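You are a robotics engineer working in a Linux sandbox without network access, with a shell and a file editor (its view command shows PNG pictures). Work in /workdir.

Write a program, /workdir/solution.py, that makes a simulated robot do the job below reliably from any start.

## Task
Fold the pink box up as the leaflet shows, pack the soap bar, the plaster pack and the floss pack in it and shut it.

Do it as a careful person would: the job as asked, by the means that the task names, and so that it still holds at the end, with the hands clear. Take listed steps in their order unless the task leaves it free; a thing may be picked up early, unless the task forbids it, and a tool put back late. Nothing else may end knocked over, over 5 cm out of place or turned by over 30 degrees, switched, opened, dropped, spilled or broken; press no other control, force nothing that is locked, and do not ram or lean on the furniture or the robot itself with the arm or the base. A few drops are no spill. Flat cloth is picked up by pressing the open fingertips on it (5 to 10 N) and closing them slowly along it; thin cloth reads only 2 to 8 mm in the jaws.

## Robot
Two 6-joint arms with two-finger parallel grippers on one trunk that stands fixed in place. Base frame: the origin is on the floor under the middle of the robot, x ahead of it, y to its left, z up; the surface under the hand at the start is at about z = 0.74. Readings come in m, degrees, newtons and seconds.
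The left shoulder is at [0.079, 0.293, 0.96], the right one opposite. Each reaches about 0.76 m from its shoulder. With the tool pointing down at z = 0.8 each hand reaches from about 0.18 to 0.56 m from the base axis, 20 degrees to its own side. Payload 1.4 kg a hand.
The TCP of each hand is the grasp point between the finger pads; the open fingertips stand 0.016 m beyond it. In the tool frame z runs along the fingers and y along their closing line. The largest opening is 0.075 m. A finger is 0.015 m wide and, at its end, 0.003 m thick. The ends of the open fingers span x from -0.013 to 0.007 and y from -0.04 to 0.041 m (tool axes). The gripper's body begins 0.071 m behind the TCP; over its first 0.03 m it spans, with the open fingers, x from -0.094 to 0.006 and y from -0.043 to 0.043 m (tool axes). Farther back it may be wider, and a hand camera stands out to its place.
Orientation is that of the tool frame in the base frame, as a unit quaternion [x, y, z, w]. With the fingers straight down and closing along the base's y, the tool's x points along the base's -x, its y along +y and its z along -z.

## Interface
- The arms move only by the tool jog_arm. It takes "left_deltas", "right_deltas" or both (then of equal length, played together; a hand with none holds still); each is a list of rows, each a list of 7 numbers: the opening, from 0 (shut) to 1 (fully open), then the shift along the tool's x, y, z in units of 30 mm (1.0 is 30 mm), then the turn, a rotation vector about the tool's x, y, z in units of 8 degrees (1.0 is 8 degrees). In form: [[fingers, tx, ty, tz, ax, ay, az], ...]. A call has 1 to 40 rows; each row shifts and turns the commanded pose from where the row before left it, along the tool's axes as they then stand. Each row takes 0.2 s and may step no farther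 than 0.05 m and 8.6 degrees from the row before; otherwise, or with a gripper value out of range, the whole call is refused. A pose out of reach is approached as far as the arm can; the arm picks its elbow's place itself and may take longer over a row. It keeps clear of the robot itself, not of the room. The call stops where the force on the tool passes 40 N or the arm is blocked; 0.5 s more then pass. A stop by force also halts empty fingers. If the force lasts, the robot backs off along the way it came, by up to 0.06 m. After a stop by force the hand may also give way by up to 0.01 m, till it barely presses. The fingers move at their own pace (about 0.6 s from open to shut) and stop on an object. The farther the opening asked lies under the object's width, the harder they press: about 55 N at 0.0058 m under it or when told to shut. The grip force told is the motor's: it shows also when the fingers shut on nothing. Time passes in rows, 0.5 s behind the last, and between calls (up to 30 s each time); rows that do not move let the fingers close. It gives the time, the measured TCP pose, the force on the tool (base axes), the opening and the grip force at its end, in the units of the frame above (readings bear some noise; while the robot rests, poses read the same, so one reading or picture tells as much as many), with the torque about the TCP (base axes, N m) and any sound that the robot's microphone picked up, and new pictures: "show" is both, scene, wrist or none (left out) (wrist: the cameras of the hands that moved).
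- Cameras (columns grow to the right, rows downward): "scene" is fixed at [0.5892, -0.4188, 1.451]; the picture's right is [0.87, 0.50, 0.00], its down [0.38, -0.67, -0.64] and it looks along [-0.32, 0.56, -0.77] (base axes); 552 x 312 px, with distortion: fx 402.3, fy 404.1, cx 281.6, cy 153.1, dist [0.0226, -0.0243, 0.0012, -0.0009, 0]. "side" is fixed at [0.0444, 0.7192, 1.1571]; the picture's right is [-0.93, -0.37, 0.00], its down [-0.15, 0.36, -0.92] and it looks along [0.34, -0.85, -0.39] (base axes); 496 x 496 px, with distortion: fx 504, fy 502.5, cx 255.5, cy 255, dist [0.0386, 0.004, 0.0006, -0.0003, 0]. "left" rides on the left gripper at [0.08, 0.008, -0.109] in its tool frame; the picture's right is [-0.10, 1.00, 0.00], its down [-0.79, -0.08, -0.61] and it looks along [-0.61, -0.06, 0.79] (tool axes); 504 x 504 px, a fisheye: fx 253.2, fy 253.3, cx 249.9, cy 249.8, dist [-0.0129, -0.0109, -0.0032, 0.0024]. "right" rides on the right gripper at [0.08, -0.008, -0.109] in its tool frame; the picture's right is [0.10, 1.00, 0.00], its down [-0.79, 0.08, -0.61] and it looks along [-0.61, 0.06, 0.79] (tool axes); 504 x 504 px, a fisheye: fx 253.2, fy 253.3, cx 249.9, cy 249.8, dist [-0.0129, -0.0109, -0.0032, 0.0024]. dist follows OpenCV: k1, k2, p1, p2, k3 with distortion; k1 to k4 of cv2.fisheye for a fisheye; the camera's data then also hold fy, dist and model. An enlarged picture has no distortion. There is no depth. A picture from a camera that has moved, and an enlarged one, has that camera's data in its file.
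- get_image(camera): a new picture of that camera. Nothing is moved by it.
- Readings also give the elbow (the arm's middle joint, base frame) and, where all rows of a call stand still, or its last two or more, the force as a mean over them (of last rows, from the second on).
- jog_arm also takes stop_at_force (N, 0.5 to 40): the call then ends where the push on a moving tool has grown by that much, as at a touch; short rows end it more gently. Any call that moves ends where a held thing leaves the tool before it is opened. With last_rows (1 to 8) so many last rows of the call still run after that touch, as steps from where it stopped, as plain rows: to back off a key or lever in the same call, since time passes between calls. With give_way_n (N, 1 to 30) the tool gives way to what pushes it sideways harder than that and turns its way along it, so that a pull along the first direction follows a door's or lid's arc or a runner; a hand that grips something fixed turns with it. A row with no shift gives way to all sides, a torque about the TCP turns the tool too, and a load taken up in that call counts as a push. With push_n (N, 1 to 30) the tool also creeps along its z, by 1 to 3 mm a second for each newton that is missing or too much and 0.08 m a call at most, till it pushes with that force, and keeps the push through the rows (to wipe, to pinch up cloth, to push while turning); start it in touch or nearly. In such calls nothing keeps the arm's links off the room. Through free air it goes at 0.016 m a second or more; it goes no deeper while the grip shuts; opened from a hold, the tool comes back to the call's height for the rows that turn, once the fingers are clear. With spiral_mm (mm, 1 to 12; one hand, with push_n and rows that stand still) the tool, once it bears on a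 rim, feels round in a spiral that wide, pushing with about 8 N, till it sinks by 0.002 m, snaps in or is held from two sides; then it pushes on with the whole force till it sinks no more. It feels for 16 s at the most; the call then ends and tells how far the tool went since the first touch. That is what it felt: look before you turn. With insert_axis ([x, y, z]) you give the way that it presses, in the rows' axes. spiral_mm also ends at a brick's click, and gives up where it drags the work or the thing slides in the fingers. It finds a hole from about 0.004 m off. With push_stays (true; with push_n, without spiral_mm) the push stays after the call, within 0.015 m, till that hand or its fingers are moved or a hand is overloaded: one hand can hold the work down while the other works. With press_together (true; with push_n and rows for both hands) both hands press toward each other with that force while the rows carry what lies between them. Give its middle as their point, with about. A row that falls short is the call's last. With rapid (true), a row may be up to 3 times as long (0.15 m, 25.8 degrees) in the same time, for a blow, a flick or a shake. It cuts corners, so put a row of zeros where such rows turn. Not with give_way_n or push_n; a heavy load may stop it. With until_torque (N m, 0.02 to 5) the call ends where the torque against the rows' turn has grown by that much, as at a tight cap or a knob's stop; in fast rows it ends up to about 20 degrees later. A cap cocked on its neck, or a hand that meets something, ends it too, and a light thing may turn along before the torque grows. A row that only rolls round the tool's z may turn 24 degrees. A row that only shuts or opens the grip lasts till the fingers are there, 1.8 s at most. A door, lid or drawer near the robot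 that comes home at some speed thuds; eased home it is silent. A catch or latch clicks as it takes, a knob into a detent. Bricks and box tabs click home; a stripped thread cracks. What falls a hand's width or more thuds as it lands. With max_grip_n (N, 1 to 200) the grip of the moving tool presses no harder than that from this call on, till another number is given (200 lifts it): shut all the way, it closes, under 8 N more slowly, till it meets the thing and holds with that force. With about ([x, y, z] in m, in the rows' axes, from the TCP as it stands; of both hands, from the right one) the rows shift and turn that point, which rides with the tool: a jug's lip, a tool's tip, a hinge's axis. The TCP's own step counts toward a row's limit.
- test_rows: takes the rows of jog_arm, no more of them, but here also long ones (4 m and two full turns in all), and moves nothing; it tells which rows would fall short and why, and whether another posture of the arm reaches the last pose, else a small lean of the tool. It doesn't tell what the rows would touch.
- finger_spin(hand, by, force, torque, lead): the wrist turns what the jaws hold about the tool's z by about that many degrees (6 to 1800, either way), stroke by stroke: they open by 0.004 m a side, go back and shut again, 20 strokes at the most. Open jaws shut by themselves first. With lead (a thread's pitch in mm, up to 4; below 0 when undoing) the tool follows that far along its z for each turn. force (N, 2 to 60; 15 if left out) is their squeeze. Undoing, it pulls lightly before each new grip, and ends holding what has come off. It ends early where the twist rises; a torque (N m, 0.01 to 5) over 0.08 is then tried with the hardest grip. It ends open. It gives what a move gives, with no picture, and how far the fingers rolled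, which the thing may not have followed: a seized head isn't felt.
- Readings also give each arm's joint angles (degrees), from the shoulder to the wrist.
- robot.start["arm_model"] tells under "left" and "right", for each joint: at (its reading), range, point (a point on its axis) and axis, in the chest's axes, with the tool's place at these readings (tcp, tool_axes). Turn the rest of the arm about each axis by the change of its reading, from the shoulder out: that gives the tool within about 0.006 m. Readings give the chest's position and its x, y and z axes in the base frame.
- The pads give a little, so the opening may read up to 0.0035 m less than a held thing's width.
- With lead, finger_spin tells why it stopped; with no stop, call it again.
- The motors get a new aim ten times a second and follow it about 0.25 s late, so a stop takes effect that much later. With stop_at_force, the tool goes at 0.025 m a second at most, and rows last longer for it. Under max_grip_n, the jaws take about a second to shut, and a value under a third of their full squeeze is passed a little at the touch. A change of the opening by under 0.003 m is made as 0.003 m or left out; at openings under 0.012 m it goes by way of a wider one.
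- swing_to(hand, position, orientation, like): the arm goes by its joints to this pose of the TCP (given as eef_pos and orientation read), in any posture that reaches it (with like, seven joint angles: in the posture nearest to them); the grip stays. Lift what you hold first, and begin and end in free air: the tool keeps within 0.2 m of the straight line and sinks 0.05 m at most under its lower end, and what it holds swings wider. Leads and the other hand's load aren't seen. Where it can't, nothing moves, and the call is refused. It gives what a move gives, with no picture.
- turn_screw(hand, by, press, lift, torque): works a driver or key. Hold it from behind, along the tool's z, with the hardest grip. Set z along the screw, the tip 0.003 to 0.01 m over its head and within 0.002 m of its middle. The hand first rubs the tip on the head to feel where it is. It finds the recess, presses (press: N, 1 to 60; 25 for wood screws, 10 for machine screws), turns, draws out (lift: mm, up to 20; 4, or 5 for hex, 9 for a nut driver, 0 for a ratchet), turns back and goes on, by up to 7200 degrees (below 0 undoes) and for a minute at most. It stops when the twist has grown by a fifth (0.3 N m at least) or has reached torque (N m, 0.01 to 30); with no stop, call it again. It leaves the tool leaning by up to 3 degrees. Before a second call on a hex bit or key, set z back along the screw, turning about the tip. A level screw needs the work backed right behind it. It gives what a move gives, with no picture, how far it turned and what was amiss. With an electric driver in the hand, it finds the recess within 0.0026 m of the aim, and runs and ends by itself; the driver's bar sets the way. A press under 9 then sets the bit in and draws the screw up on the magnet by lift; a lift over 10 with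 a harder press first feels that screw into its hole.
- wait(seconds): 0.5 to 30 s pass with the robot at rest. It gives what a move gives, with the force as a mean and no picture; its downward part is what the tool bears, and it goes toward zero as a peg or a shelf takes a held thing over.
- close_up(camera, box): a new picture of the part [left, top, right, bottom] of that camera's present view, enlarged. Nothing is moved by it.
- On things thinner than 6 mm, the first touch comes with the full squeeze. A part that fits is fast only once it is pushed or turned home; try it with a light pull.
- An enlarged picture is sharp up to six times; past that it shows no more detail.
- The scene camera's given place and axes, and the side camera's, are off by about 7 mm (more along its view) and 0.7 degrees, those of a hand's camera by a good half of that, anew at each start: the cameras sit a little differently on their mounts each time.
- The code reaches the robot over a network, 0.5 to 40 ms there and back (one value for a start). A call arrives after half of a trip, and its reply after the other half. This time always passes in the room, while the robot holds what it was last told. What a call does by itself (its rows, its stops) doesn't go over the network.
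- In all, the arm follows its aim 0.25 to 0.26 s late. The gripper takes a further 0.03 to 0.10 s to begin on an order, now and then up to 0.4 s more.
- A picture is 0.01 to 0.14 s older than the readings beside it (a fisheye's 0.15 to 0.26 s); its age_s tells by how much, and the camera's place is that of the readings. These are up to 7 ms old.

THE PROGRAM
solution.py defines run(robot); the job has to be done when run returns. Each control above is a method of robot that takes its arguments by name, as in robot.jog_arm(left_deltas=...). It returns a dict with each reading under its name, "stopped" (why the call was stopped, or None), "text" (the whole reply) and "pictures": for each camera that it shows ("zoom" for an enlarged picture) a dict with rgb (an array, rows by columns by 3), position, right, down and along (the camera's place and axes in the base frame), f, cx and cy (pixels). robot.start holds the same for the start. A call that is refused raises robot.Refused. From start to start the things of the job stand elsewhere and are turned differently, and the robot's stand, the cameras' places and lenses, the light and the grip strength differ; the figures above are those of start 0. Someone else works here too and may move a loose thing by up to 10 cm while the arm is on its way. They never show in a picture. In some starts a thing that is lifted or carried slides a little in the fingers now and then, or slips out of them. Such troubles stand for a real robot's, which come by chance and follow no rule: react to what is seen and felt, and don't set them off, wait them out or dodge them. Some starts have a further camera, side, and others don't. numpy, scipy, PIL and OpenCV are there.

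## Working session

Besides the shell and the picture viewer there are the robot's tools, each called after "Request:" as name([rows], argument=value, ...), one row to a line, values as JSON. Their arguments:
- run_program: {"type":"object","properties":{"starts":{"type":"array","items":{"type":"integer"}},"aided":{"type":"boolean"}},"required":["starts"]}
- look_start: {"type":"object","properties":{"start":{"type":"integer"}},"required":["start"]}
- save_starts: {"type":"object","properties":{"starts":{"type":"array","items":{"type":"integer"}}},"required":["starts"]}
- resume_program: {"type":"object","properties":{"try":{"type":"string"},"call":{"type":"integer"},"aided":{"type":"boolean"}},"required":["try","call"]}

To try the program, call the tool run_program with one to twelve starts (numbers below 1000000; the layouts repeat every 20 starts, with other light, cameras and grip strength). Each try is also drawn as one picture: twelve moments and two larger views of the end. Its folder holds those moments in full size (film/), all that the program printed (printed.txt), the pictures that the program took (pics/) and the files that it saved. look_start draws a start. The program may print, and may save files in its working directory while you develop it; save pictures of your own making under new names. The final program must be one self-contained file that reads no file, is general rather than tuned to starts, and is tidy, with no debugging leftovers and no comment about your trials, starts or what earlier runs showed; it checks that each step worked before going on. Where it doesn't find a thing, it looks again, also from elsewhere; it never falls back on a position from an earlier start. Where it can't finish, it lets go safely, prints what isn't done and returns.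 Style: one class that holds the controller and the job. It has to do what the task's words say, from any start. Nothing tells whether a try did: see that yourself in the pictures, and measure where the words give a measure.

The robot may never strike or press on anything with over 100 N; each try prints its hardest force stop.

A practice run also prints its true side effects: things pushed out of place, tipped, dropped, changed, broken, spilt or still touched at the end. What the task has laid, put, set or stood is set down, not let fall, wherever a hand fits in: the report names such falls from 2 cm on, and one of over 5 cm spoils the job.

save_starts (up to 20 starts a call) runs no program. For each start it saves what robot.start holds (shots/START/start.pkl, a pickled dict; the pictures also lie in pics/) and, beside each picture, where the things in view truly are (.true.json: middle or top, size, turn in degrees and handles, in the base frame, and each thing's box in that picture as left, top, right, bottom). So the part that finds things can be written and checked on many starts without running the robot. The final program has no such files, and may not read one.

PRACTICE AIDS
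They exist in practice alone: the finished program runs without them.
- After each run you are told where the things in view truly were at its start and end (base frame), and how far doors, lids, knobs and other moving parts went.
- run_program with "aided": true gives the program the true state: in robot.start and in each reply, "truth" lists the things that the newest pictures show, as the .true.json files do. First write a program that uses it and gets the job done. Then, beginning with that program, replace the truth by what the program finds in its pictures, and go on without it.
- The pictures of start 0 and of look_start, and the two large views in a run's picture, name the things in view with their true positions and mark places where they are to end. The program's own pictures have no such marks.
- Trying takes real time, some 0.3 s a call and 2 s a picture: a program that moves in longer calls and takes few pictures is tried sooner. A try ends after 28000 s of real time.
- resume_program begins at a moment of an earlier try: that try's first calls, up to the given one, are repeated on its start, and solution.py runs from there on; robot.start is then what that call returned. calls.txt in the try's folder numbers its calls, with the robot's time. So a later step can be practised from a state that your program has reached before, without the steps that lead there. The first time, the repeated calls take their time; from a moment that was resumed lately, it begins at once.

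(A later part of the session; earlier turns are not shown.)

```bash
cd /workdir; ls; ls runs | tail -15; diff -r src src_077 && echo same; wc -l src/*
```

```text
cal1.pkl
cal1.py
cal2.py
dev
geo0.py
handfit.py
l2.sh
last.sh
lg.sh
mk.sh
mk20.sh
mock.py
mont.py
near.sh
pics
rect.py
runs
shots
showtrue.py
solution.py
src
src_049
src_051
src_055
src_058
src_064
src_067
src_068
src_077
src_old
start0
tips.py
tips2.py
tri.py
074_start50
075_start40
076_start50
077_start60
077_start64
077_start65
077_start69
077_start72
077_start73
077_start74
077_start75
077_start76
077_start77
077_start78
077_start79
same
  405 src/00_head.py
  318 src/10_arm.py
  201 src/20_see.py
  238 src/25_find.py
  339 src/30_fold.py
  132 src/40_lid.py
  129 src/45_pack.py
   58 src/50_job.py
 1820 total
```

```bash
cd /workdir; cat src/00_head.py src/10_arm.py
```

```text
"""Fold a roll-end postal box from its flat blank, pack three things in it and shut it.

Box frame: origin on the table under the middle of the base, y toward the lid, x toward the side that lies
farther from the robot. It is left-handed where the lid lies to the robot's right, so that the same moves
serve with the hands' parts swapped. Places in the box frame and openings are in mm, the room is in metres.
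"""
import re
from collections import namedtuple
from contextlib import suppress
from itertools import product

import cv2
import numpy as np
from scipy.ndimage import map_coordinates
from scipy.spatial.transform import Rotation

MM = 0.001
HANDS = ("left", "right")
JOINTS = [0, 1, 3, 4, 5, 6]
OPENING = 75
CARD = 3 * MM
X, Y, UP = np.eye(3)
SIDE, END = {1: "far", -1: "near"}, {1: "back", -1: "front"}
COMPLIANCE = 1.1 / np.array([80, 80, 80, 10, 10, 10])


def mirrored(points):
    return [(-x, y) for x, y in reversed(points)]


def symmetric(half):
    return half + mirrored(half)


def blank_panels():
    """Name: (parent, point on the crease, crease direction, outline), in mm on the flat blank."""
    side = [(86.5, -78.3), (135.4, -78.3), (135.4, 78.3), (86.5, 78.3)]
    front_ear = [(89.5, -137.7), (123.2, -137.7), (133.4, -118), (133.4, -78.3), (89.5, -78.3)]
    back_ear = [(89.5, 78.3), (133.4, 78.3), (133.4, 113.7), (123, 133.7), (89.5, 133.7)]
    wing = [(82.2, 136), (92.6, 139.5), (105.3, 151.3), (114.3, 164.6), (122.8, 181.6), (122.8, 260), (82.2, 277.3)]
    inner = [(29.5, -184.2), (32.5, -187.2), (62.5, -187.2), (65.5, -184.2), (80.7, -184.2), (83.5, -137.3)]
    return {
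        "base": (None, (0, 0), (1, 0), symmetric([(86.5, -81.6), (86.5, 81.6)])),
        "far side": ("base", (86.5, 0), (0, -1), side),
        "near side": ("base", (-86.5, 0), (0, 1), mirrored(side)),
        "far front ear": ("far side", (0, -78.3), (-1, 0), front_ear),
        "near front ear": ("near side", (0, -78.3), (-1, 0), mirrored(front_ear)),
        "far back ear": ("far side", (0, 78.3), (1, 0), back_ear),
        "near back ear": ("near side", (0, 78.3), (1, 0), mirrored(back_ear)),
        "front wall": ("base", (0, -81.6), (-1, 0), symmetric([(88, -130.6), (88, -81.6)])),
        "wall top": ("front wall", (0, -130.6), (-1, 0), symmetric([(83.5, -137.3), (83.5, -130.6)])),
        "inner wall": ("wall top", (0, -137.3), (-1, 0), symmetric(inner)),
        "back wall": ("base", (0, 81.6), (1, 0), symmetric([(86.5, 81.6), (86.5, 130.7)])),
        "lid": ("back wall", (0, 130.7), (1, 0), symmetric([(82.2, 130.7), (82.2, 283.6)])),
        "far wing": ("lid", (82.2, 0), (0, -1), wing),
        "near wing": ("lid", (-82.2, 0), (0, 1), mirrored(wing)),
        "flap": ("lid", (0, 283.6), (1, 0), symmetric([(76.7, 283.6), (65.2, 324)])),
    }


PANELS = blank_panels()
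CREASES = list(PANELS)[1:]

# Length, width and height of the things to pack, and their places in the box (mm).
GOODS = {"soap bar": (78, 50, 20), "plaster pack": (70, 46, 19), "floss pack": (56, 48, 18)}
SLOTS = {"soap bar": (0, 38), "plaster pack": (-33, -26), "floss pack": (40, -25)}
TABLE = 0.74
TIP = np.array([2, 0, 15.5])
ROBOT_PLATE = np.array(list(product([0.15, 0.17], np.arange(-0.45, 0.45, 0.015), [0.8, 0.83, 0.853])))

# Where the box best stands for a stage of the work (m; y counts toward its lid), the rectangles that have to be free
# of things then, and the points that have to be over the table and at least so far (m) from the robot.
Stage = namedtuple("Stage", "x y footprint outposts")
TRAY, FLAT_FRONT = [(-90, -90), (92, 325)], [(-90, -188), (92, 0)]
FLAT_SIDE, FLAT_WING = [(0, -138), (150, 134)], [(0, 136), (123, 277)]
NEAR_WALL, NEAR_EDGE = [((-95, -80), 0.2), ((-95, 80), 0.2)], [((-139, -55), 0.212), ((-139, 39), 0.212)]
STAGES = {
    "blank": Stage(0.39, -0.03, [TRAY, FLAT_FRONT, FLAT_WING, FLAT_SIDE], NEAR_WALL + NEAR_EDGE),
    "far side": Stage(0.365, -0.03, [TRAY, FLAT_FRONT, FLAT_WING, FLAT_SIDE], [((-75, -80), 0.22), ((-75, 80), 0.22)]),
    "near side": Stage(0.365, -0.03, [TRAY, FLAT_FRONT, FLAT_WING], NEAR_WALL + NEAR_EDGE),
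    "front": Stage(0.365, -0.03, [TRAY, FLAT_FRONT, FLAT_WING], NEAR_WALL),
    "far wing": Stage(0.36, -0.09, [TRAY, FLAT_WING, [(0, 205), (145, 250)]], NEAR_WALL),
    "near wing": Stage(0.38, -0.09, [TRAY], NEAR_WALL + [((-127, 228), 0.25)]),
    "packing": Stage(0.36, -0.04, [TRAY, [(0, -90), (115, 250)]], NEAR_WALL + [((0, 0), 0.34), ((0, 300), 0.335)]),
}

# How a panel is creased from the table: the end whose hand pushes, the point of the edge (mm) with that hand's yaw, opening
# and lean, the degrees to which it is pushed, at which it comes to rest, and the least that will do, and the other hand's hold.
Crease = namedtuple("Crease", "end edge yaw width lean top rest least hold axes")
FOLDS = {
    "far side": Crease(-1, (135.4, -55, 0), 90, 70, 28, 143, 78, 74, (15, 52), (-90, 33, 0)),
    "near side": Crease(-1, (-135.4, -55, 0), 90, 70, 28, 143, 78, 74, (-15, 52), (-90, 33, 0)),
    "far wing": Crease(1, (122.8, 228, 0), -90, 54, 30, 156, 93, 87, (0, 187), (0, 0, 40)),
    "near wing": Crease(1, (-122.8, 228, 0), -90, 54, 30, 156, 93, 87, (0, 187), (0, 0, 40)),
    "flap": Crease(1, (0, 324, 0), 0, 54, 8, 110, 62, 50, (0, 187), (0, 0, 40)),
}

# Fingertip paths that fold the front: y and z (mm), the hand's lean and roll, its opening, and its push along y and z (N).
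HOOK = [(-165, 28, 0, 40, 0, 0.7, 0.7), (-156, 49, 0, 20, 0, 1.5, 0.5), (-137, 66, 0, -5, 0, 2.5, -0.5), (-119, 68, 0, -28, 0, 3.5, -2),
        (-103, 61, 0, -28, 0, 3.5, -2.5), (-97, 57, 0, -25, 0, 3, -3)]
RAISE = [(-150, 5, 0, 55, 75, 0, 0), (-128, 6, 0, 55, 75, 0.5, 1), (-119, 18, 0, 56, 75, 1.5, 2.5), (-111, 27, 0, 58, 75, 2, 2),
         (-101, 33, 0, 58, 75, 3, 1.5), (-90, 37, 0, 58, 75, 3.5, 0), (-81, 37, 0, 58, 75, 4, -1.5)]
PRESS = [(-83, 35, 0, 52, 56, 3.5, -2), (-83, 35, 0, 40, 50, 2.5, -3), (-83, 35, 0, 28, 45, 1.5, -5), (-83, 35, 0, 20, 42, 1, -6),
         (-83, 34, 0, 11, 40, 0.5, -7)]
SQUEEZE = [(-83, 27, -6, 0, 31, 1, -5), (-83, 26, -16, 1, 24, 1, -3), (-83, 24, -24, 1, 15, 0, -3)]

# Places in the estimator's state: the box, its creases, then the errors of each arm and fixed camera.
BOX, HANDED = slice(0, 4), 4
FOLD = {name: 5 + i for i, name in enumerate(CREASES)}
SHAPE = 5 + len(CREASES)
ARM_PRIOR = {
    "zero": [0.015, 0.015, 0.015, 0.02, 0.02, 0.05],
    "gain": [0.01] * 6,
    "sag": [0.0, 0.0015, 0.0015, 0.008, 0.01, 0.0],
    "play": [0.002, 0.001, 0.001, 0.002, 0.002, 0.003],
    "local": [0.002, 0.002, 0.003, 0.004, 0.004, 0.004],
    "foot": [0.002] * 3 + [0.004] * 3,
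    "mount": [0.003] * 3 + [0.005] * 3,
}
ARM_SIZE = 6 * len(ARM_PRIOR)
ARM = {hand: {kind: slice(SHAPE + i * ARM_SIZE + 6 * j, SHAPE + i * ARM_SIZE + 6 * j + 6)
              for j, kind in enumerate(ARM_PRIOR)} for i, hand in enumerate(HANDS)}
FIXED = {name: slice(SHAPE + 2 * ARM_SIZE + 6 * i, SHAPE + 2 * ARM_SIZE + 6 * i + 6)
         for i, name in enumerate(("scene", "side"))}
STATES = SHAPE + 2 * ARM_SIZE + 12


# A true tool pose, an opening, and the (force, point) pairs that the hand is to press with there.
Aim = namedtuple("Aim", "pose width pushes")

# A picture and the true pose of its camera.
View = namedtuple("View", "picture camera")


class Failed(Exception):
    """A step of the job could not be done."""


def unit(v):
    return np.asarray(v, float) / np.linalg.norm(v)


def skew(v):
    return np.array([[0, -v[2], v[1]], [v[2], 0, -v[0]], [-v[1], v[0], 0]])


def exp_turn(vector):
    """Rotation matrix of a rotation vector in radians."""
    return cv2.Rodrigues(np.asarray(vector, float))[0]


def log_turn(matrix):
    return Rotation.from_matrix(matrix).as_rotvec()


def turn(axis, degrees):
    return exp_turn(unit(axis) * np.radians(degrees))


def frame(position, rotation):
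    pose = np.eye(4)
    pose[:3, :3], pose[:3, 3] = rotation, position
    return pose


def nudge(six):
    return frame(six[:3], exp_turn(six[3:]))


def carry(pose, points):
    return np.asarray(points, float) @ pose[:3, :3].T + pose[:3, 3]


def between(a, b, share):
    rotation = a[:3, :3] @ exp_turn(share * log_turn(a[:3, :3].T @ b[:3, :3]))
    return frame(a[:3, 3] + share * (b[:3, 3] - a[:3, 3]), rotation)


def gap(a, b):
    """Distance and angle between two poses."""
    return np.linalg.norm(a[:3, 3] - b[:3, 3]), np.degrees(np.linalg.norm(log_turn(a[:3, :3].T @ b[:3, :3])))


def stance(yaw=0, lean=0, roll=0):
    """Tool axes. At yaw 0 the jaws close along y, lean points the fingers toward x and roll toward y."""
    return turn(UP, yaw) @ turn(X, roll) @ turn(Y, -lean) @ np.diag([-1.0, 1.0, -1.0])


def drawn_back(aim, back, up=0):
    """The aim, drawn back along the fingers and lifted (mm), without its pushes."""
    return Aim(frame(up * MM * UP, np.eye(3)) @ aim.pose @ frame(-back * MM * UP, np.eye(3)), aim.width, ())


def outside(points, low, high):
    """How far the nearest of the points lies outside a block; below 0 if one lies in it."""
    return np.maximum(np.subtract(low, points), np.subtract(points, high)).max(-1).min()


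def wrapped(angle, period=2 * np.pi):
    return (angle + period / 2) % period - period / 2


def polar(degrees):
    return np.cos(np.radians(degrees)), np.sin(np.radians(degrees))


def given_camera(picture):
    axes = np.array([picture["right"], picture["down"], picture["along"]]).T
    return frame(picture["position"], Rotation.from_matrix(axes).as_matrix())


def project(picture, camera, points):
    """Pixels of points, for the lens of this picture standing at this pose."""
    x, y, z = np.moveaxis((points - camera[:3, 3]) @ camera[:3, :3], -1, 0)
    k = picture.get("dist")
    if picture.get("model") == "fisheye":
        radius = np.hypot(x, y) + 1e-12
        angle = np.arctan2(radius, z)
        scale = angle * np.polyval([k[3], k[2], k[1], k[0], 1], np.minimum(angle, 1.2) ** 2) / radius
        x, y = x * scale, y * scale
    else:
        x, y = x / np.maximum(z, MM), y / np.maximum(z, MM)
        if k is not None:
            r2 = np.minimum(x * x + y * y, 1.0)
            scale = np.polyval([k[4], k[1], k[0], 1], r2)
            x, y = (x * scale + 2 * k[2] * x * y + k[3] * (r2 + 2 * x * x),
                    y * scale + 2 * k[3] * x * y + k[2] * (r2 + 2 * y * y))
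    return np.stack([picture["cx"] + picture["f"] * x, picture["cy"] + picture.get("fy", picture["f"]) * y], -1)


def sample(image, pixels):
    return map_coordinates(image, [pixels[..., 1], pixels[..., 0]], order=1, cval=np.nan)


def box_frame(shape):
    return frame(shape[:3], exp_turn(UP * shape[3]) @ np.diag([np.sign(shape[HANDED]), 1, 1]))


def panel_poses(shape):
    """Pose of each panel (mapping flat-blank points to the room) and each crease's point and axis."""
    poses = {"base": box_frame(shape) @ frame(UP * CARD / 2, np.eye(3))}
    axes = {}
    for name in CREASES:
        parent, point, direction, _ = PANELS[name]
        point, direction = np.array([*point, 0]) * MM, np.array([*direction, 0.0])
        rotation = exp_turn(direction * shape[FOLD[name]])
        poses[name] = poses[parent] @ frame(point - rotation @ point, rotation)
        axes[name] = carry(poses[parent], point), poses[parent][:3, :3] @ direction * np.sign(shape[HANDED])
    return poses, axes


def crease_of(name):
    """A point on a panel's crease and the way out from it to the panel's edge, on the flat blank."""
    _, point, direction, _ = PANELS[name]
    return np.array([*point, 0.0]), np.cross(UP, [*direction, 0.0])


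def outline(name):
    return np.array(PANELS[name][3], float) * MM


def on_panel(name, points, margin=0.0):
    """Whether flat-blank points lie on the panel's convex hull, widened by the margin."""
    corners = cv2.convexHull(outline(name).astype(np.float32))[:, 0].astype(float)
    along = np.roll(corners, -1, 0) - corners
    outward = np.c_[along[:, 1], -along[:, 0]] / np.linalg.norm(along, axis=1)[:, None]
    return (points[..., :2] @ outward.T - (corners * outward).sum(1) < margin).all(-1)


def rim_samples(name, step=5 * MM):
    """Points along a panel's outline, their outward normals, and the panel (or "") creased on there."""
    corners = outline(name)
    relatives = [other for other in PANELS if PANELS[other][0] == name or other == PANELS[name][0]]
    points, normals = [], []
    for a, b in zip(corners, np.roll(corners, -1, 0)):
        length = np.linalg.norm(b - a)
        if length > 10 * MM:
            count = max(1, round((length - 5 * MM) / step))
            along = (b - a) / length
            for distance in 2.5 * MM + (np.arange(count) + 0.5) / count * (length - 5 * MM):
                points.append([*(a + along * distance), 0])
                normals.append([along[1], -along[0], 0])
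    points, normals = np.array(points), np.array(normals)
    joined = np.full(len(points), "", object)
    for other in relatives:
        joined[on_panel(other, points + 0.5 * MM * normals)] = other
    return points, normals, joined


def overhead(view, middle, cells, step):
    """The view as seen from straight above, on a square grid of a level plane; rows go along x. Black where unseen."""
    offsets = np.arange(-cells, cells + 1) * step
    points = np.stack(np.meshgrid(offsets, offsets, [0.0], indexing="ij"), -1)[:, :, 0] + middle
    pixels = project(view.picture, view.camera, points).astype(np.float32)
    return cv2.remap(view.picture["rgb"], pixels[..., 0], pixels[..., 1], cv2.INTER_LINEAR).astype(np.float32)


def shadow(view, faces, middle, cells, step):
    """The cells of such a grid that the faces (polygons in the room) hide from the view."""
    eye, hidden = view.camera[:3, 3], np.zeros((2 * cells + 1,) * 2, np.uint8)
    for face in faces:
        reach = 1 / np.maximum((eye[2] - face[:, 2:]) / (eye[2] - middle[2]), 0.25)
        corners = (eye + (face - eye) * reach - middle)[:, 1::-1] / step + cells
        cv2.fillPoly(hidden, [np.round(corners * 16).astype(np.int32)], 1, shift=4)
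    return hidden


def balanced(rgb):
    """Colours as shares of those of the pale table nearby."""
    light = rgb.mean(-1)
    pale = (np.ptp(rgb, axis=-1) < 0.2 * light) & (light > 0.55 * np.percentile(light, 90))
    if pale.sum() < 50:
        return rgb / 180
    typical = np.median(rgb[pale], axis=0)
    pale &= np.ptp(rgb / typical, axis=-1) < 0.07 * light / typical.mean()
    small = cv2.resize(np.dstack([rgb, np.ones_like(light)]) * pale[..., None], (24, 24), interpolation=cv2.INTER_AREA)
    near = cv2.resize(cv2.GaussianBlur(small, (0, 0), 1.2), light.shape[::-1]) + 0.01 * np.r_[typical, 1]
    return (rgb * near[..., 3:] / near[..., :3]).astype(np.float32)


def disc(radius):
    return cv2.getStructuringElement(cv2.MORPH_ELLIPSE, (2 * round(radius) + 1,) * 2)


def likeness(name, rgb, step):
    """Two layers of an overhead picture: how much it looks like the named thing, and like what that stands on."""
    red, green, blue = np.moveaxis(balanced(rgb), -1, 0)
    total = red + green + blue + 0.1
< truncated lines 329-456 >
... for _ in range(25):
            now, points, axes = self.forward(hand, joints)
            miss = np.r_[pose[:3, 3] - now[:3, 3], log_turn(pose[:3, :3] @ now[:3, :3].T)]
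            if np.abs(miss).max() < 2e-4:
                return joints
            jacobian = np.vstack([np.cross(axes, now[:3, 3] - points).T, axes.T])
            step = np.linalg.solve(jacobian.T @ jacobian + 1e-5 * np.eye(6), jacobian.T @ miss)
            joints = joints + step * min(1.0, 0.5 / np.abs(step).max())
        return None

    def joint_room(self, hand, joints):
        """Degrees left to the nearest joint limit; the stretched elbow counts as one."""
        if joints is None:
            return -90.0
        low, high = np.array(self.model[hand]["range"], float)[JOINTS].T
        low[2] = max(low[2], 20.0)
        return min((np.degrees(joints) - low).min(), (high - np.degrees(joints)).min())

    def error_factors(self, hand, joints):
        """What each kind of joint error is multiplied by in this posture."""
        tool, points, axes = self.forward(hand, joints)
        masses = [(1.4, points[1:3].mean(0)), (1.0, points[2:4].mean(0)), (0.45, points[4]), (0.4, points[5]),
                  (0.7, carry(tool, [-0.04, 0, -0.1]))]
        torque = np.array([sum(mass * 9.81 * np.cross(UP, centre - points[j]) @ axes[j]
                               for mass, centre in masses[max(j - 1, 0):]) for j in range(6)])
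        middle = np.radians([35, 35, 90, 35, 90, 0])
        return {"zero": np.ones(6), "gain": joints - middle, "sag": torque - [0, 10, 5, 0, 0, 0],
                "play": self.slack[hand], "local": np.ones(6)}

    def true_tool(self, hand, joints, about=None):
        """Where the tool truly is at these joint readings.

        With about (a point in the tool frame) also the derivative of its shift and turn by the state.
        """
        places, factors = ARM[hand], self.error_factors(hand, joints)
        tool, points, axes = self.forward(hand, joints + sum(self.state[places[k]] * f for k, f in factors.items()))
        foot = frame(points[0], np.eye(3))
        tool = foot @ nudge(self.state[places["foot"]]) @ np.linalg.inv(foot) @ tool
        if about is None:
            return tool
        point = carry(tool, about)
        by_joint = np.vstack([np.cross(axes, point - points).T, axes.T])
        derivative = np.zeros((6, STATES))
        for kind, factor in factors.items():
            derivative[:, places[kind]] = by_joint * factor
        derivative[:, places["foot"]] = np.block([[np.eye(3), -skew(point - points[0])], [np.zeros((3, 3)), np.eye(3)]])
        return tool, derivative

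    def tool(self, hand):
        return self.true_tool(hand, self.joints[hand])

    def as_read(self, hand, pose, seed):
        """The reading, and its joint angles, at which the tool truly stands at this pose."""
        aim, joints = pose, seed
        for _ in range(2):
            joints = self.inverse(hand, aim, joints)
            if joints is None:
                return aim, None
            aim = pose @ np.linalg.inv(self.true_tool(hand, joints)) @ self.forward(hand, joints)[0]
        return aim, self.inverse(hand, aim, joints)

    def travelled(self, hand, joints):
        """Note a change of posture: the gears' play goes to one side, and local errors are forgotten."""
        change = joints - self.joints[hand]
        self.joints[hand] = joints
        self.slack[hand] = np.clip(self.slack[hand] - change / 0.005, -1, 1)
        place, keep = ARM[hand]["local"], np.exp(-np.linalg.norm(change) / 1.0)
        self.state[place] *= keep
        self.covariance[place] *= keep
        self.covariance[:, place] *= keep
        self.covariance[place, place] += np.diag((1 - keep ** 2) * np.square(ARM_PRIOR["local"]))

    def reach(self, hand, pose):
        """Joint angles for a true pose, whatever the arm's present posture; None where there are none."""
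        foot = self.forward(hand, self.joints[hand])[1][0]
        bearing = np.arctan2(pose[1, 3] - foot[1], pose[0, 3] - foot[0])
        twist = wrapped(bearing - np.arctan2(-pose[1, 0], -pose[0, 0]))
        side = 1 if hand == "right" else -1
        joints = self.as_read(hand, pose, [side * bearing, 0.6, 1.6, 0.6, 1.6, side * twist])[1]
        return joints if self.joint_room(hand, joints) > 2 else None

    def leaning(self, hand, pose):
        """The pose, leaned away from the arm's foot by as little as brings it within reach."""
        across = np.cross(pose[:3, 3] - self.forward(hand, self.joints[hand])[1][0], UP)
        for lean in (0, 5, 10, 15, 20, 25, 30, 40, 50, -10, -20):
            leaned = frame(pose[:3, 3], turn(across, lean) @ pose[:3, :3])
            if self.reach(hand, leaned) is not None:
                return leaned
        raise Failed(f"the {hand} arm cannot reach {np.round(pose[:3, 3], 3).tolist()}")

    def adapted(self, hand, aim):
        """The aim, leaned if the arm cannot get there from its present posture."""
        joints = self.as_read(hand, aim.pose, self.joints[hand])[1]
        return aim if self.joint_room(hand, joints) > 1 else aim._replace(pose=self.leaning(hand, aim.pose))

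    # ---------------------------------------------------------------- motion

    def take_reading(self, reply):
        self.reading = reply
        self.clicks += reply.get("heard", "").count("click")
        for hand in HANDS:
            joints = self.inverse(hand, self.read_pose(hand), self.read_joints(hand))
            self.travelled(hand, self.read_joints(hand) if joints is None else joints)
        if reply.get("stopped"):
            self.command = {hand: self.read_pose(hand) for hand in HANDS}
            self.adrift |= set(HANDS)

    def wait(self, seconds):
        self.take_reading(self.robot.wait(seconds=seconds))

    def jog(self, steps, **options):
        """Command each hand's list of (pose as read, opening), one a row. Returns whether all rows ran."""
        for first in range(0, len(next(iter(steps.values()))), 40):
            rows, poses = {hand: [] for hand in steps}, {hand: [self.command[hand]] for hand in steps}
            for hand in steps:
                for pose, width in steps[hand][first:first + 40]:
                    step = np.linalg.inv(poses[hand][-1]) @ pose
                    shift, twist = step[:3, 3], log_turn(step[:3, :3])
                    rows[hand].append([float(v) for v in (width / OPENING, *(shift / 0.03), *(np.degrees(twist) / 8))])
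                    poses[hand].append(poses[hand][-1] @ nudge(np.r_[shift, twist]))
            reply = self.robot.jog_arm(**{hand + "_deltas": rows[hand] for hand in steps}, **options)
            short = re.search(r"out of reach.*?row (\d+)", reply["text"])
            for hand in steps:
                done = int(short[1]) - 1 if short else len(rows[hand])
                self.command[hand], self.opening[hand] = poses[hand][done], rows[hand][min(done, len(rows[hand]) - 1)][0] * OPENING
            self.take_reading(reply)
            if reply["stopped"] or short:
                self.adrift |= set(steps)
                return False
        return True

    def swing(self, hand, pose):
        """Go by the joints to a true pose in free air; this also makes the commanded pose known again after a stop."""
        pose, joints = self.as_read(hand, pose, self.reach(hand, pose))
        reply = self.robot.swing_to(hand=hand, position=pose[:3, 3].tolist(), like=np.insert(np.degrees(joints), 2, 0).tolist(),
                                    orientation=Rotation.from_matrix(pose[:3, :3]).as_quat().tolist())
        self.command[hand] = pose
        self.adrift.discard(hand)
        self.take_reading(reply)

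    def pressing(self, hand, joints, pushes):
        """The pose to command so that the soft joints, held at these angles, give these pushes."""
        _, points, axes = self.forward(hand, joints)
        torque = sum(np.cross(axes, point - points) @ force for force, point in pushes)
        return self.forward(hand, joints + torque * COMPLIANCE)[0]

    def command_for(self, hand, aim):
        """The command under which the soft joints come to rest at the aim, pressing as it asks."""
        pose, joints = self.as_read(hand, aim.pose, self.joints[hand])
        if self.joint_room(hand, joints) < 0.5:
            raise Failed(f"the {hand} arm cannot reach {np.round(aim.pose[:3, 3], 3).tolist()}")
        self.travelled(hand, joints)
        return self.pressing(hand, joints, aim.pushes) if aim.pushes else pose

    def move_both(self, plans, pace=30, **options):
        """Take the hands through their aims together, along straight lines, by at most pace (mm) a row."""
        steps = {hand: [(self.command[hand], self.opening[hand])] for hand in plans}
        for aims in zip(*plans.values()):
            legs = {hand: (*steps[hand][-1], self.command_for(hand, aim), aim.width) for hand, aim in zip(plans, aims)}
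            gaps = np.array([gap(start, end) for start, _, end, _ in legs.values()])
            count = max(1, int(np.ceil((gaps / [pace * MM, 8]).max())))
            for hand, (start, first, end, last) in legs.items():
                steps[hand] += [(between(start, end, share), last if min(first, last) == 0 else first + share * (last - first))
                                for share in np.arange(1, count + 1) / count]
        return self.jog({hand: rows[1:] for hand, rows in steps.items()}, **options)

    def move(self, hand, aims, pace=30, **options):
        return self.move_both({hand: aims}, pace, **options)

    def insist(self, hand, aim):
        """Go to the aim, although card that gives way between the fingers stops the arm."""
        for _ in range(8):
            if self.move(hand, [aim], 5):
                return True
            if "held thing" not in self.reading["text"]:
                break
        return False

    def settle(self, hand, aim, within=0.7 * MM):
        """Work against the joints' friction until the tool rests at the aim."""
        for _ in range(3):
            miss = aim.pose[:3, 3] - self.tool(hand)[:3, 3]
            if np.linalg.norm(miss) < within:
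                return
            shifted = frame(np.clip(miss, -6 * MM, 6 * MM), np.eye(3)) @ self.command[hand]
            self.jog({hand: [(shifted, self.opening[hand])]})

    def follow(self, hand, aims, pace=6):
        """Go through the aims one by one, making up at each for what the load held the tool back at the last."""
        offset = np.zeros(3)
        for aim in aims:
            self.move(hand, [aim._replace(pose=frame(offset, np.eye(3)) @ aim.pose)], pace)
            offset = np.clip(offset + 0.7 * (aim.pose[:3, 3] - self.tool(hand)[:3, 3]), -15 * MM, 15 * MM)

    def jaws(self, hand, width, force=200):
        """Open or shut the fingers, squeezing with no more than the force. Returns the opening reached."""
        self.jog({hand: [(self.command[hand], min(width, OPENING))]}, max_grip_n=force)
        return self.width(hand)

    def width(self, hand):
        return self.reading[hand + "_width"] / MM

    def raised(self, hand, pose, height, out=0.0):
        rise = max(0.0, self.state[2] + height * MM - pose[2, 3])
        return self.leaning(hand, frame([out, 0, rise], np.eye(3)) @ pose)

    def regain(self, hand, height):
        """Lift a hand after a stop, farther out where the robot's body is in the way, and make its command known again."""
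        for out in (0, 0.05, 0.1):
            pose = self.raised(hand, self.tool(hand), height, out)
            if self.move(hand, [Aim(pose, self.opening[hand], ())], 45):
                break
        self.swing(hand, pose)

    def travel(self, hand, aim, height=None):
        """Go up to the height (by default one that clears the box), across by the joints, and down to the aim."""
        height = height or (200 if self.angle("back wall") > 10 else 120)
        if hand in self.adrift:
            self.regain(hand, height)
        start, end = self.raised(hand, self.tool(hand), height), self.raised(hand, aim.pose, height)
        first, last = self.reach(hand, start), self.reach(hand, end)
        count = max(1, int(np.ceil(np.abs(last - first).max() / 0.25)))
        across = [self.true_tool(hand, first + (last - first) * k / count) for k in range(1, count + 1)]
        aims = [Aim(start, self.opening[hand], ())] + [Aim(pose, aim.width, ()) for pose in across] + [aim]
        if not self.move(hand, aims, 45) or gap(self.tool(hand), aim.pose)[0] > 25 * MM:
            self.adrift.add(hand)
            raise Failed(f"the {hand} hand has not got to where it was sent")

    def ease(self, hand, rise=0, back=0):
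        """Stop pressing where the hand now is, then lift it and draw its fingers back along their length (mm)."""
        here = drawn_back(Aim(self.tool(hand), self.opening[hand], ()), 0, 0.15 * np.clip(self.reading[hand + "_force"][2], 0, 25))
        aims = [here] + [drawn_back(here, back, rise)] * bool(rise or back)
        self.move(hand, [self.adapted(hand, aim) for aim in aims], 20)

    def park(self, hand, height=None):
        side = 1 if hand == "left" else -1
        pose = frame([0.29, side * 0.36, self.state[2] + 0.24], stance(-side * 45, 5))
        if hand in self.adrift or gap(self.tool(hand), pose)[0] > 0.03:
            self.travel(hand, Aim(pose, self.opening[hand], ()), height)

    def aim(self, point, axes, width=0, finger=0, force=None, other_force=None):
        """Aim that puts a fingertip (1 or -1; 0 for their middle) at a point of the box frame.

        That fingertip presses with the force, and the opposite one with the other force.
        """
        box, point = box_frame(self.state), np.array(point, float)
        tip = TIP + finger * width / 2 * Y
        pose = box @ frame((point - axes @ tip) * MM, axes) @ np.diag([1, np.sign(self.state[HANDED]), 1, 1])
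        places = (force, point), (other_force, point - axes[:, 1] * finger * width)
        return Aim(pose, width, [(box[:3, :3] @ push, carry(box, at * MM)) for push, at in places if push is not None])

    def hand_at(self, end):
        """The hand on the side of the box's lid (1) or of its front (-1)."""
        return "left" if end * np.cos(self.state[3]) > 0 else "right"

    def within_reach(self, hand, aims):
        return all(self.reach(hand, aim.pose) is not None for aim in aims)

    def clear_of_robot(self, hand, aim):
        """Whether the command for an aim that presses, which lies beyond the aim, keeps off the robot's plate."""
        joints = self.reach(hand, aim.pose)
        return joints is not None and self.leeway(aim._replace(pose=self.pressing(hand, joints, aim.pushes)), ROBOT_PLATE) > 3

    def fingertip(self, hand, finger=0):
        """Where a fingertip is in the box frame."""
        tip = (TIP + np.sign(self.state[HANDED]) * finger * self.width(hand) / 2 * Y) * MM
        return carry(np.linalg.inv(box_frame(self.state)) @ self.tool(hand), tip) / MM
```

```bash
cd /workdir; sed -n 325,405p src/00_head.py; sed -n 1,55p src/10_arm.py
```

```text
def likeness(name, rgb, step):
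    """Two layers of an overhead picture: how much it looks like the named thing, and like what that stands on."""
    red, green, blue = np.moveaxis(balanced(rgb), -1, 0)
    total = red + green + blue + 0.1
    pink = ((red - green) / total > 0.055) & ((red - green) / total < 0.3) & (blue > 0.9 * green) & (total > 0.4)
    like, ground = pink, total > 1.5
    if name in GOODS:
        like = {"soap bar": (green - blue) / total > 0.14,
                "plaster pack": (red - np.maximum(green, blue)) / total > 0.22,
                "floss pack": (blue > red) & (blue > 1.08) | ((blue - red) / total > 0.03) & (blue > 0.7)}[name]
        like = cv2.morphologyEx((like & (total > 0.3)).astype(np.uint8), cv2.MORPH_CLOSE, disc(5 * MM / step))
        for blob in cv2.findContours(like, cv2.RETR_EXTERNAL, cv2.CHAIN_APPROX_SIMPLE)[0]:
            if max(cv2.minAreaRect(blob)[1]) * step < 0.11:
                cv2.fillConvexPoly(like, cv2.convexHull(blob), 1)
        ground = pink | ground & (np.abs(red - blue) / total < 0.12)
    return np.dstack([np.where(like, 1, -1.0 * (total > 1.5)), np.where(like, -1, ground)]).astype(np.float32)


def match(name, views, faces_at, middle, yaws, span, radius, step):
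    """How well a thing's shadow fits its colour, for each yaw and each shift from the middle by up to span.

    Each view that shows the thing wholly adds about 1 there.
    """
    cells = round(radius / step)
    scores = np.zeros((len(yaws),) + (2 * round(span / step) + 1,) * 2, np.float32)
    for view in views:
        layers = likeness(name, overhead(view, middle, cells + round(span / step), step), step)
        for score, yaw in zip(scores, yaws):
            inside = shadow(view, faces_at(yaw), middle, cells, step)
            ring = cv2.dilate(inside, disc(9 * MM / step)) - inside
            pattern = np.dstack([part / max(part.sum(), 1) / 2 for part in (inside, ring)])
            score += cv2.matchTemplate(layers, pattern.astype(np.float32), cv2.TM_CCORR)
    return scores


def best_match(scores, middle, yaws, step):
    """The best place (x, y, yaw) of a match, and its score."""
    turned, row, column = np.unravel_index(scores.argmax(), scores.shape)
    return np.r_[middle[:2] + (np.array([row, column]) - scores.shape[1] // 2) * step, yaws[turned]], float(scores.max())


def block_faces(name, place, table):
    """The faces that show a thing's colour: of the white floss pack only the top does."""
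    length, width, height = np.multiply(GOODS[name], MM)
    ring = np.array([(1, 1, 0), (-1, 1, 0), (-1, -1, 0), (1, -1, 0)]) * (length / 2, width / 2, 0)
    low = carry(frame([*place[:2], table], exp_turn(UP * place[2])), ring)
    high = low + height * UP
    sides = [np.array([low[i - 1], low[i], high[i], high[i - 1]]) for i in range(4)]
    return [high] + sides * (name != "floss pack")


def box_faces(shape):
    return [carry(pose, np.c_[outline(name), np.zeros(len(outline(name)))]) for name, pose in panel_poses(shape)[0].items()]


def misfit(view, shape):
    """Shares of the box's picture in which card shows beside a box of this shape, and in which the table shows through it."""
    red, green, blue = np.moveaxis(cv2.GaussianBlur(view.picture["rgb"].astype(np.float32), (0, 0), 1), -1, 0)
    pinkness = (red - green) / (red + green + 20)
    pink = (pinkness > 0.07) & (pinkness < 0.35) & (blue > 0.85 * green)
    pale = (pinkness < 0.04) & (green > 0.6 * np.percentile(green, 90))
    inside = np.zeros(pink.shape, np.uint8)
    for name, pose in panel_poses(shape)[0].items():
        cv2.fillPoly(inside, [np.round(project(view.picture, view.camera, carry(pose, RIMS[name][0]))).astype(np.int32)], 1)
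    blobs = cv2.connectedComponents(cv2.morphologyEx(pink.astype(np.uint8), cv2.MORPH_OPEN, disc(2)))[1]
    card = np.isin(blobs, blobs[inside > 0]) & (blobs > 0)
    slack = disc(3 * MM * view.picture["f"] / np.linalg.norm(view.camera[:3, 3] - shape[:3]) + 1)
    return np.array([(card & (cv2.dilate(inside, slack) == 0)).sum(), (pale & (cv2.erode(inside, slack) > 0)).sum()]) / max(inside.sum(), 1)


def panel_grid(name):
    corners = outline(name)
    spans = [np.linspace(low, high, 2 + round((high - low) / 0.012)) for low, high in zip(corners.min(0), corners.max(0))]
    grid = np.array(list(product(*spans, [0.0])))
    return grid[on_panel(name, grid, 0.1 * MM)]


RIMS = {name: rim_samples(name) for name in PANELS}
GRIDS = {name: np.vstack([panel_grid(name), RIMS[name][0]]) for name in PANELS}


class BoxPacker:
    """Controller for the two arms, estimator of the box and of the arms' errors, and the job itself."""

    def __init__(self, robot):
        self.robot = robot
        self.reading = robot.start
        self.model = robot.start["arm_model"]
        self.chest = frame(robot.start["chest position"], np.array(robot.start["chest axes"]).T)
        self.command = {hand: self.read_pose(hand) for hand in HANDS}
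        self.opening = {hand: OPENING for hand in HANDS}
        self.joints = {hand: self.read_joints(hand) for hand in HANDS}
        self.slack = {hand: np.zeros(6) for hand in HANDS}
        self.mount = {hand: np.linalg.inv(self.read_pose(hand)) @ given_camera(robot.start["pictures"][hand])
                      for hand in HANDS}
        self.adrift, self.clicks = set(), 0
        self.goods, self.packed, self.carried = {}, {}, None
        self.table_edge, self.row_end, self.site = None, None, None
        self.state = np.zeros(STATES)
        spread = np.zeros(STATES)
        spread[BOX] = 0.01, 0.01, 0.003, 0.03
        for hand in HANDS:
            for kind, values in ARM_PRIOR.items():
                spread[ARM[hand][kind]] = values
        for place in FIXED.values():
            spread[place] = [0.006] * 3 + [0.01] * 3
        self.covariance = np.diag(spread ** 2)

    # ---------------------------------------------------------------- kinematics

    def read_pose(self, hand):
        return frame(self.reading[hand + "_eef_pos"], Rotation.from_quat(self.reading[hand + "_orientation"]).as_matrix())

    def read_joints(self, hand):
        return np.radians(self.reading[hand + "_joint angles"])[JOINTS]

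    def forward(self, hand, joints):
        """Tool pose, and a point on and the direction of each joint's axis."""
        model = self.model[hand]
        pose, points, axes = self.chest, [], []
        for angle, j in zip(joints, JOINTS):
            point, axis = np.array(model["point"][j]), unit(model["axis"][j])
            points.append(carry(pose, point))
            axes.append(pose[:3, :3] @ axis)
            rotation = exp_turn(axis * (angle - np.radians(model["at"][j])))
            pose = pose @ frame(point - rotation @ point, rotation)
        return pose @ frame(model["tcp"], np.array(model["tool_axes"]).T), np.array(points), np.array(axes)

    def inverse(self, hand, pose, seed):
        """Joint angles near the seed that give the pose; None where there are none."""
        joints = np.array(seed)
        for _ in range(25):
            now, points, axes = self.forward(hand, joints)
            miss = np.r_[pose[:3, 3] - now[:3, 3], log_turn(pose[:3, :3] @ now[:3, :3].T)]
            if np.abs(miss).max() < 2e-4:
                return joints
```

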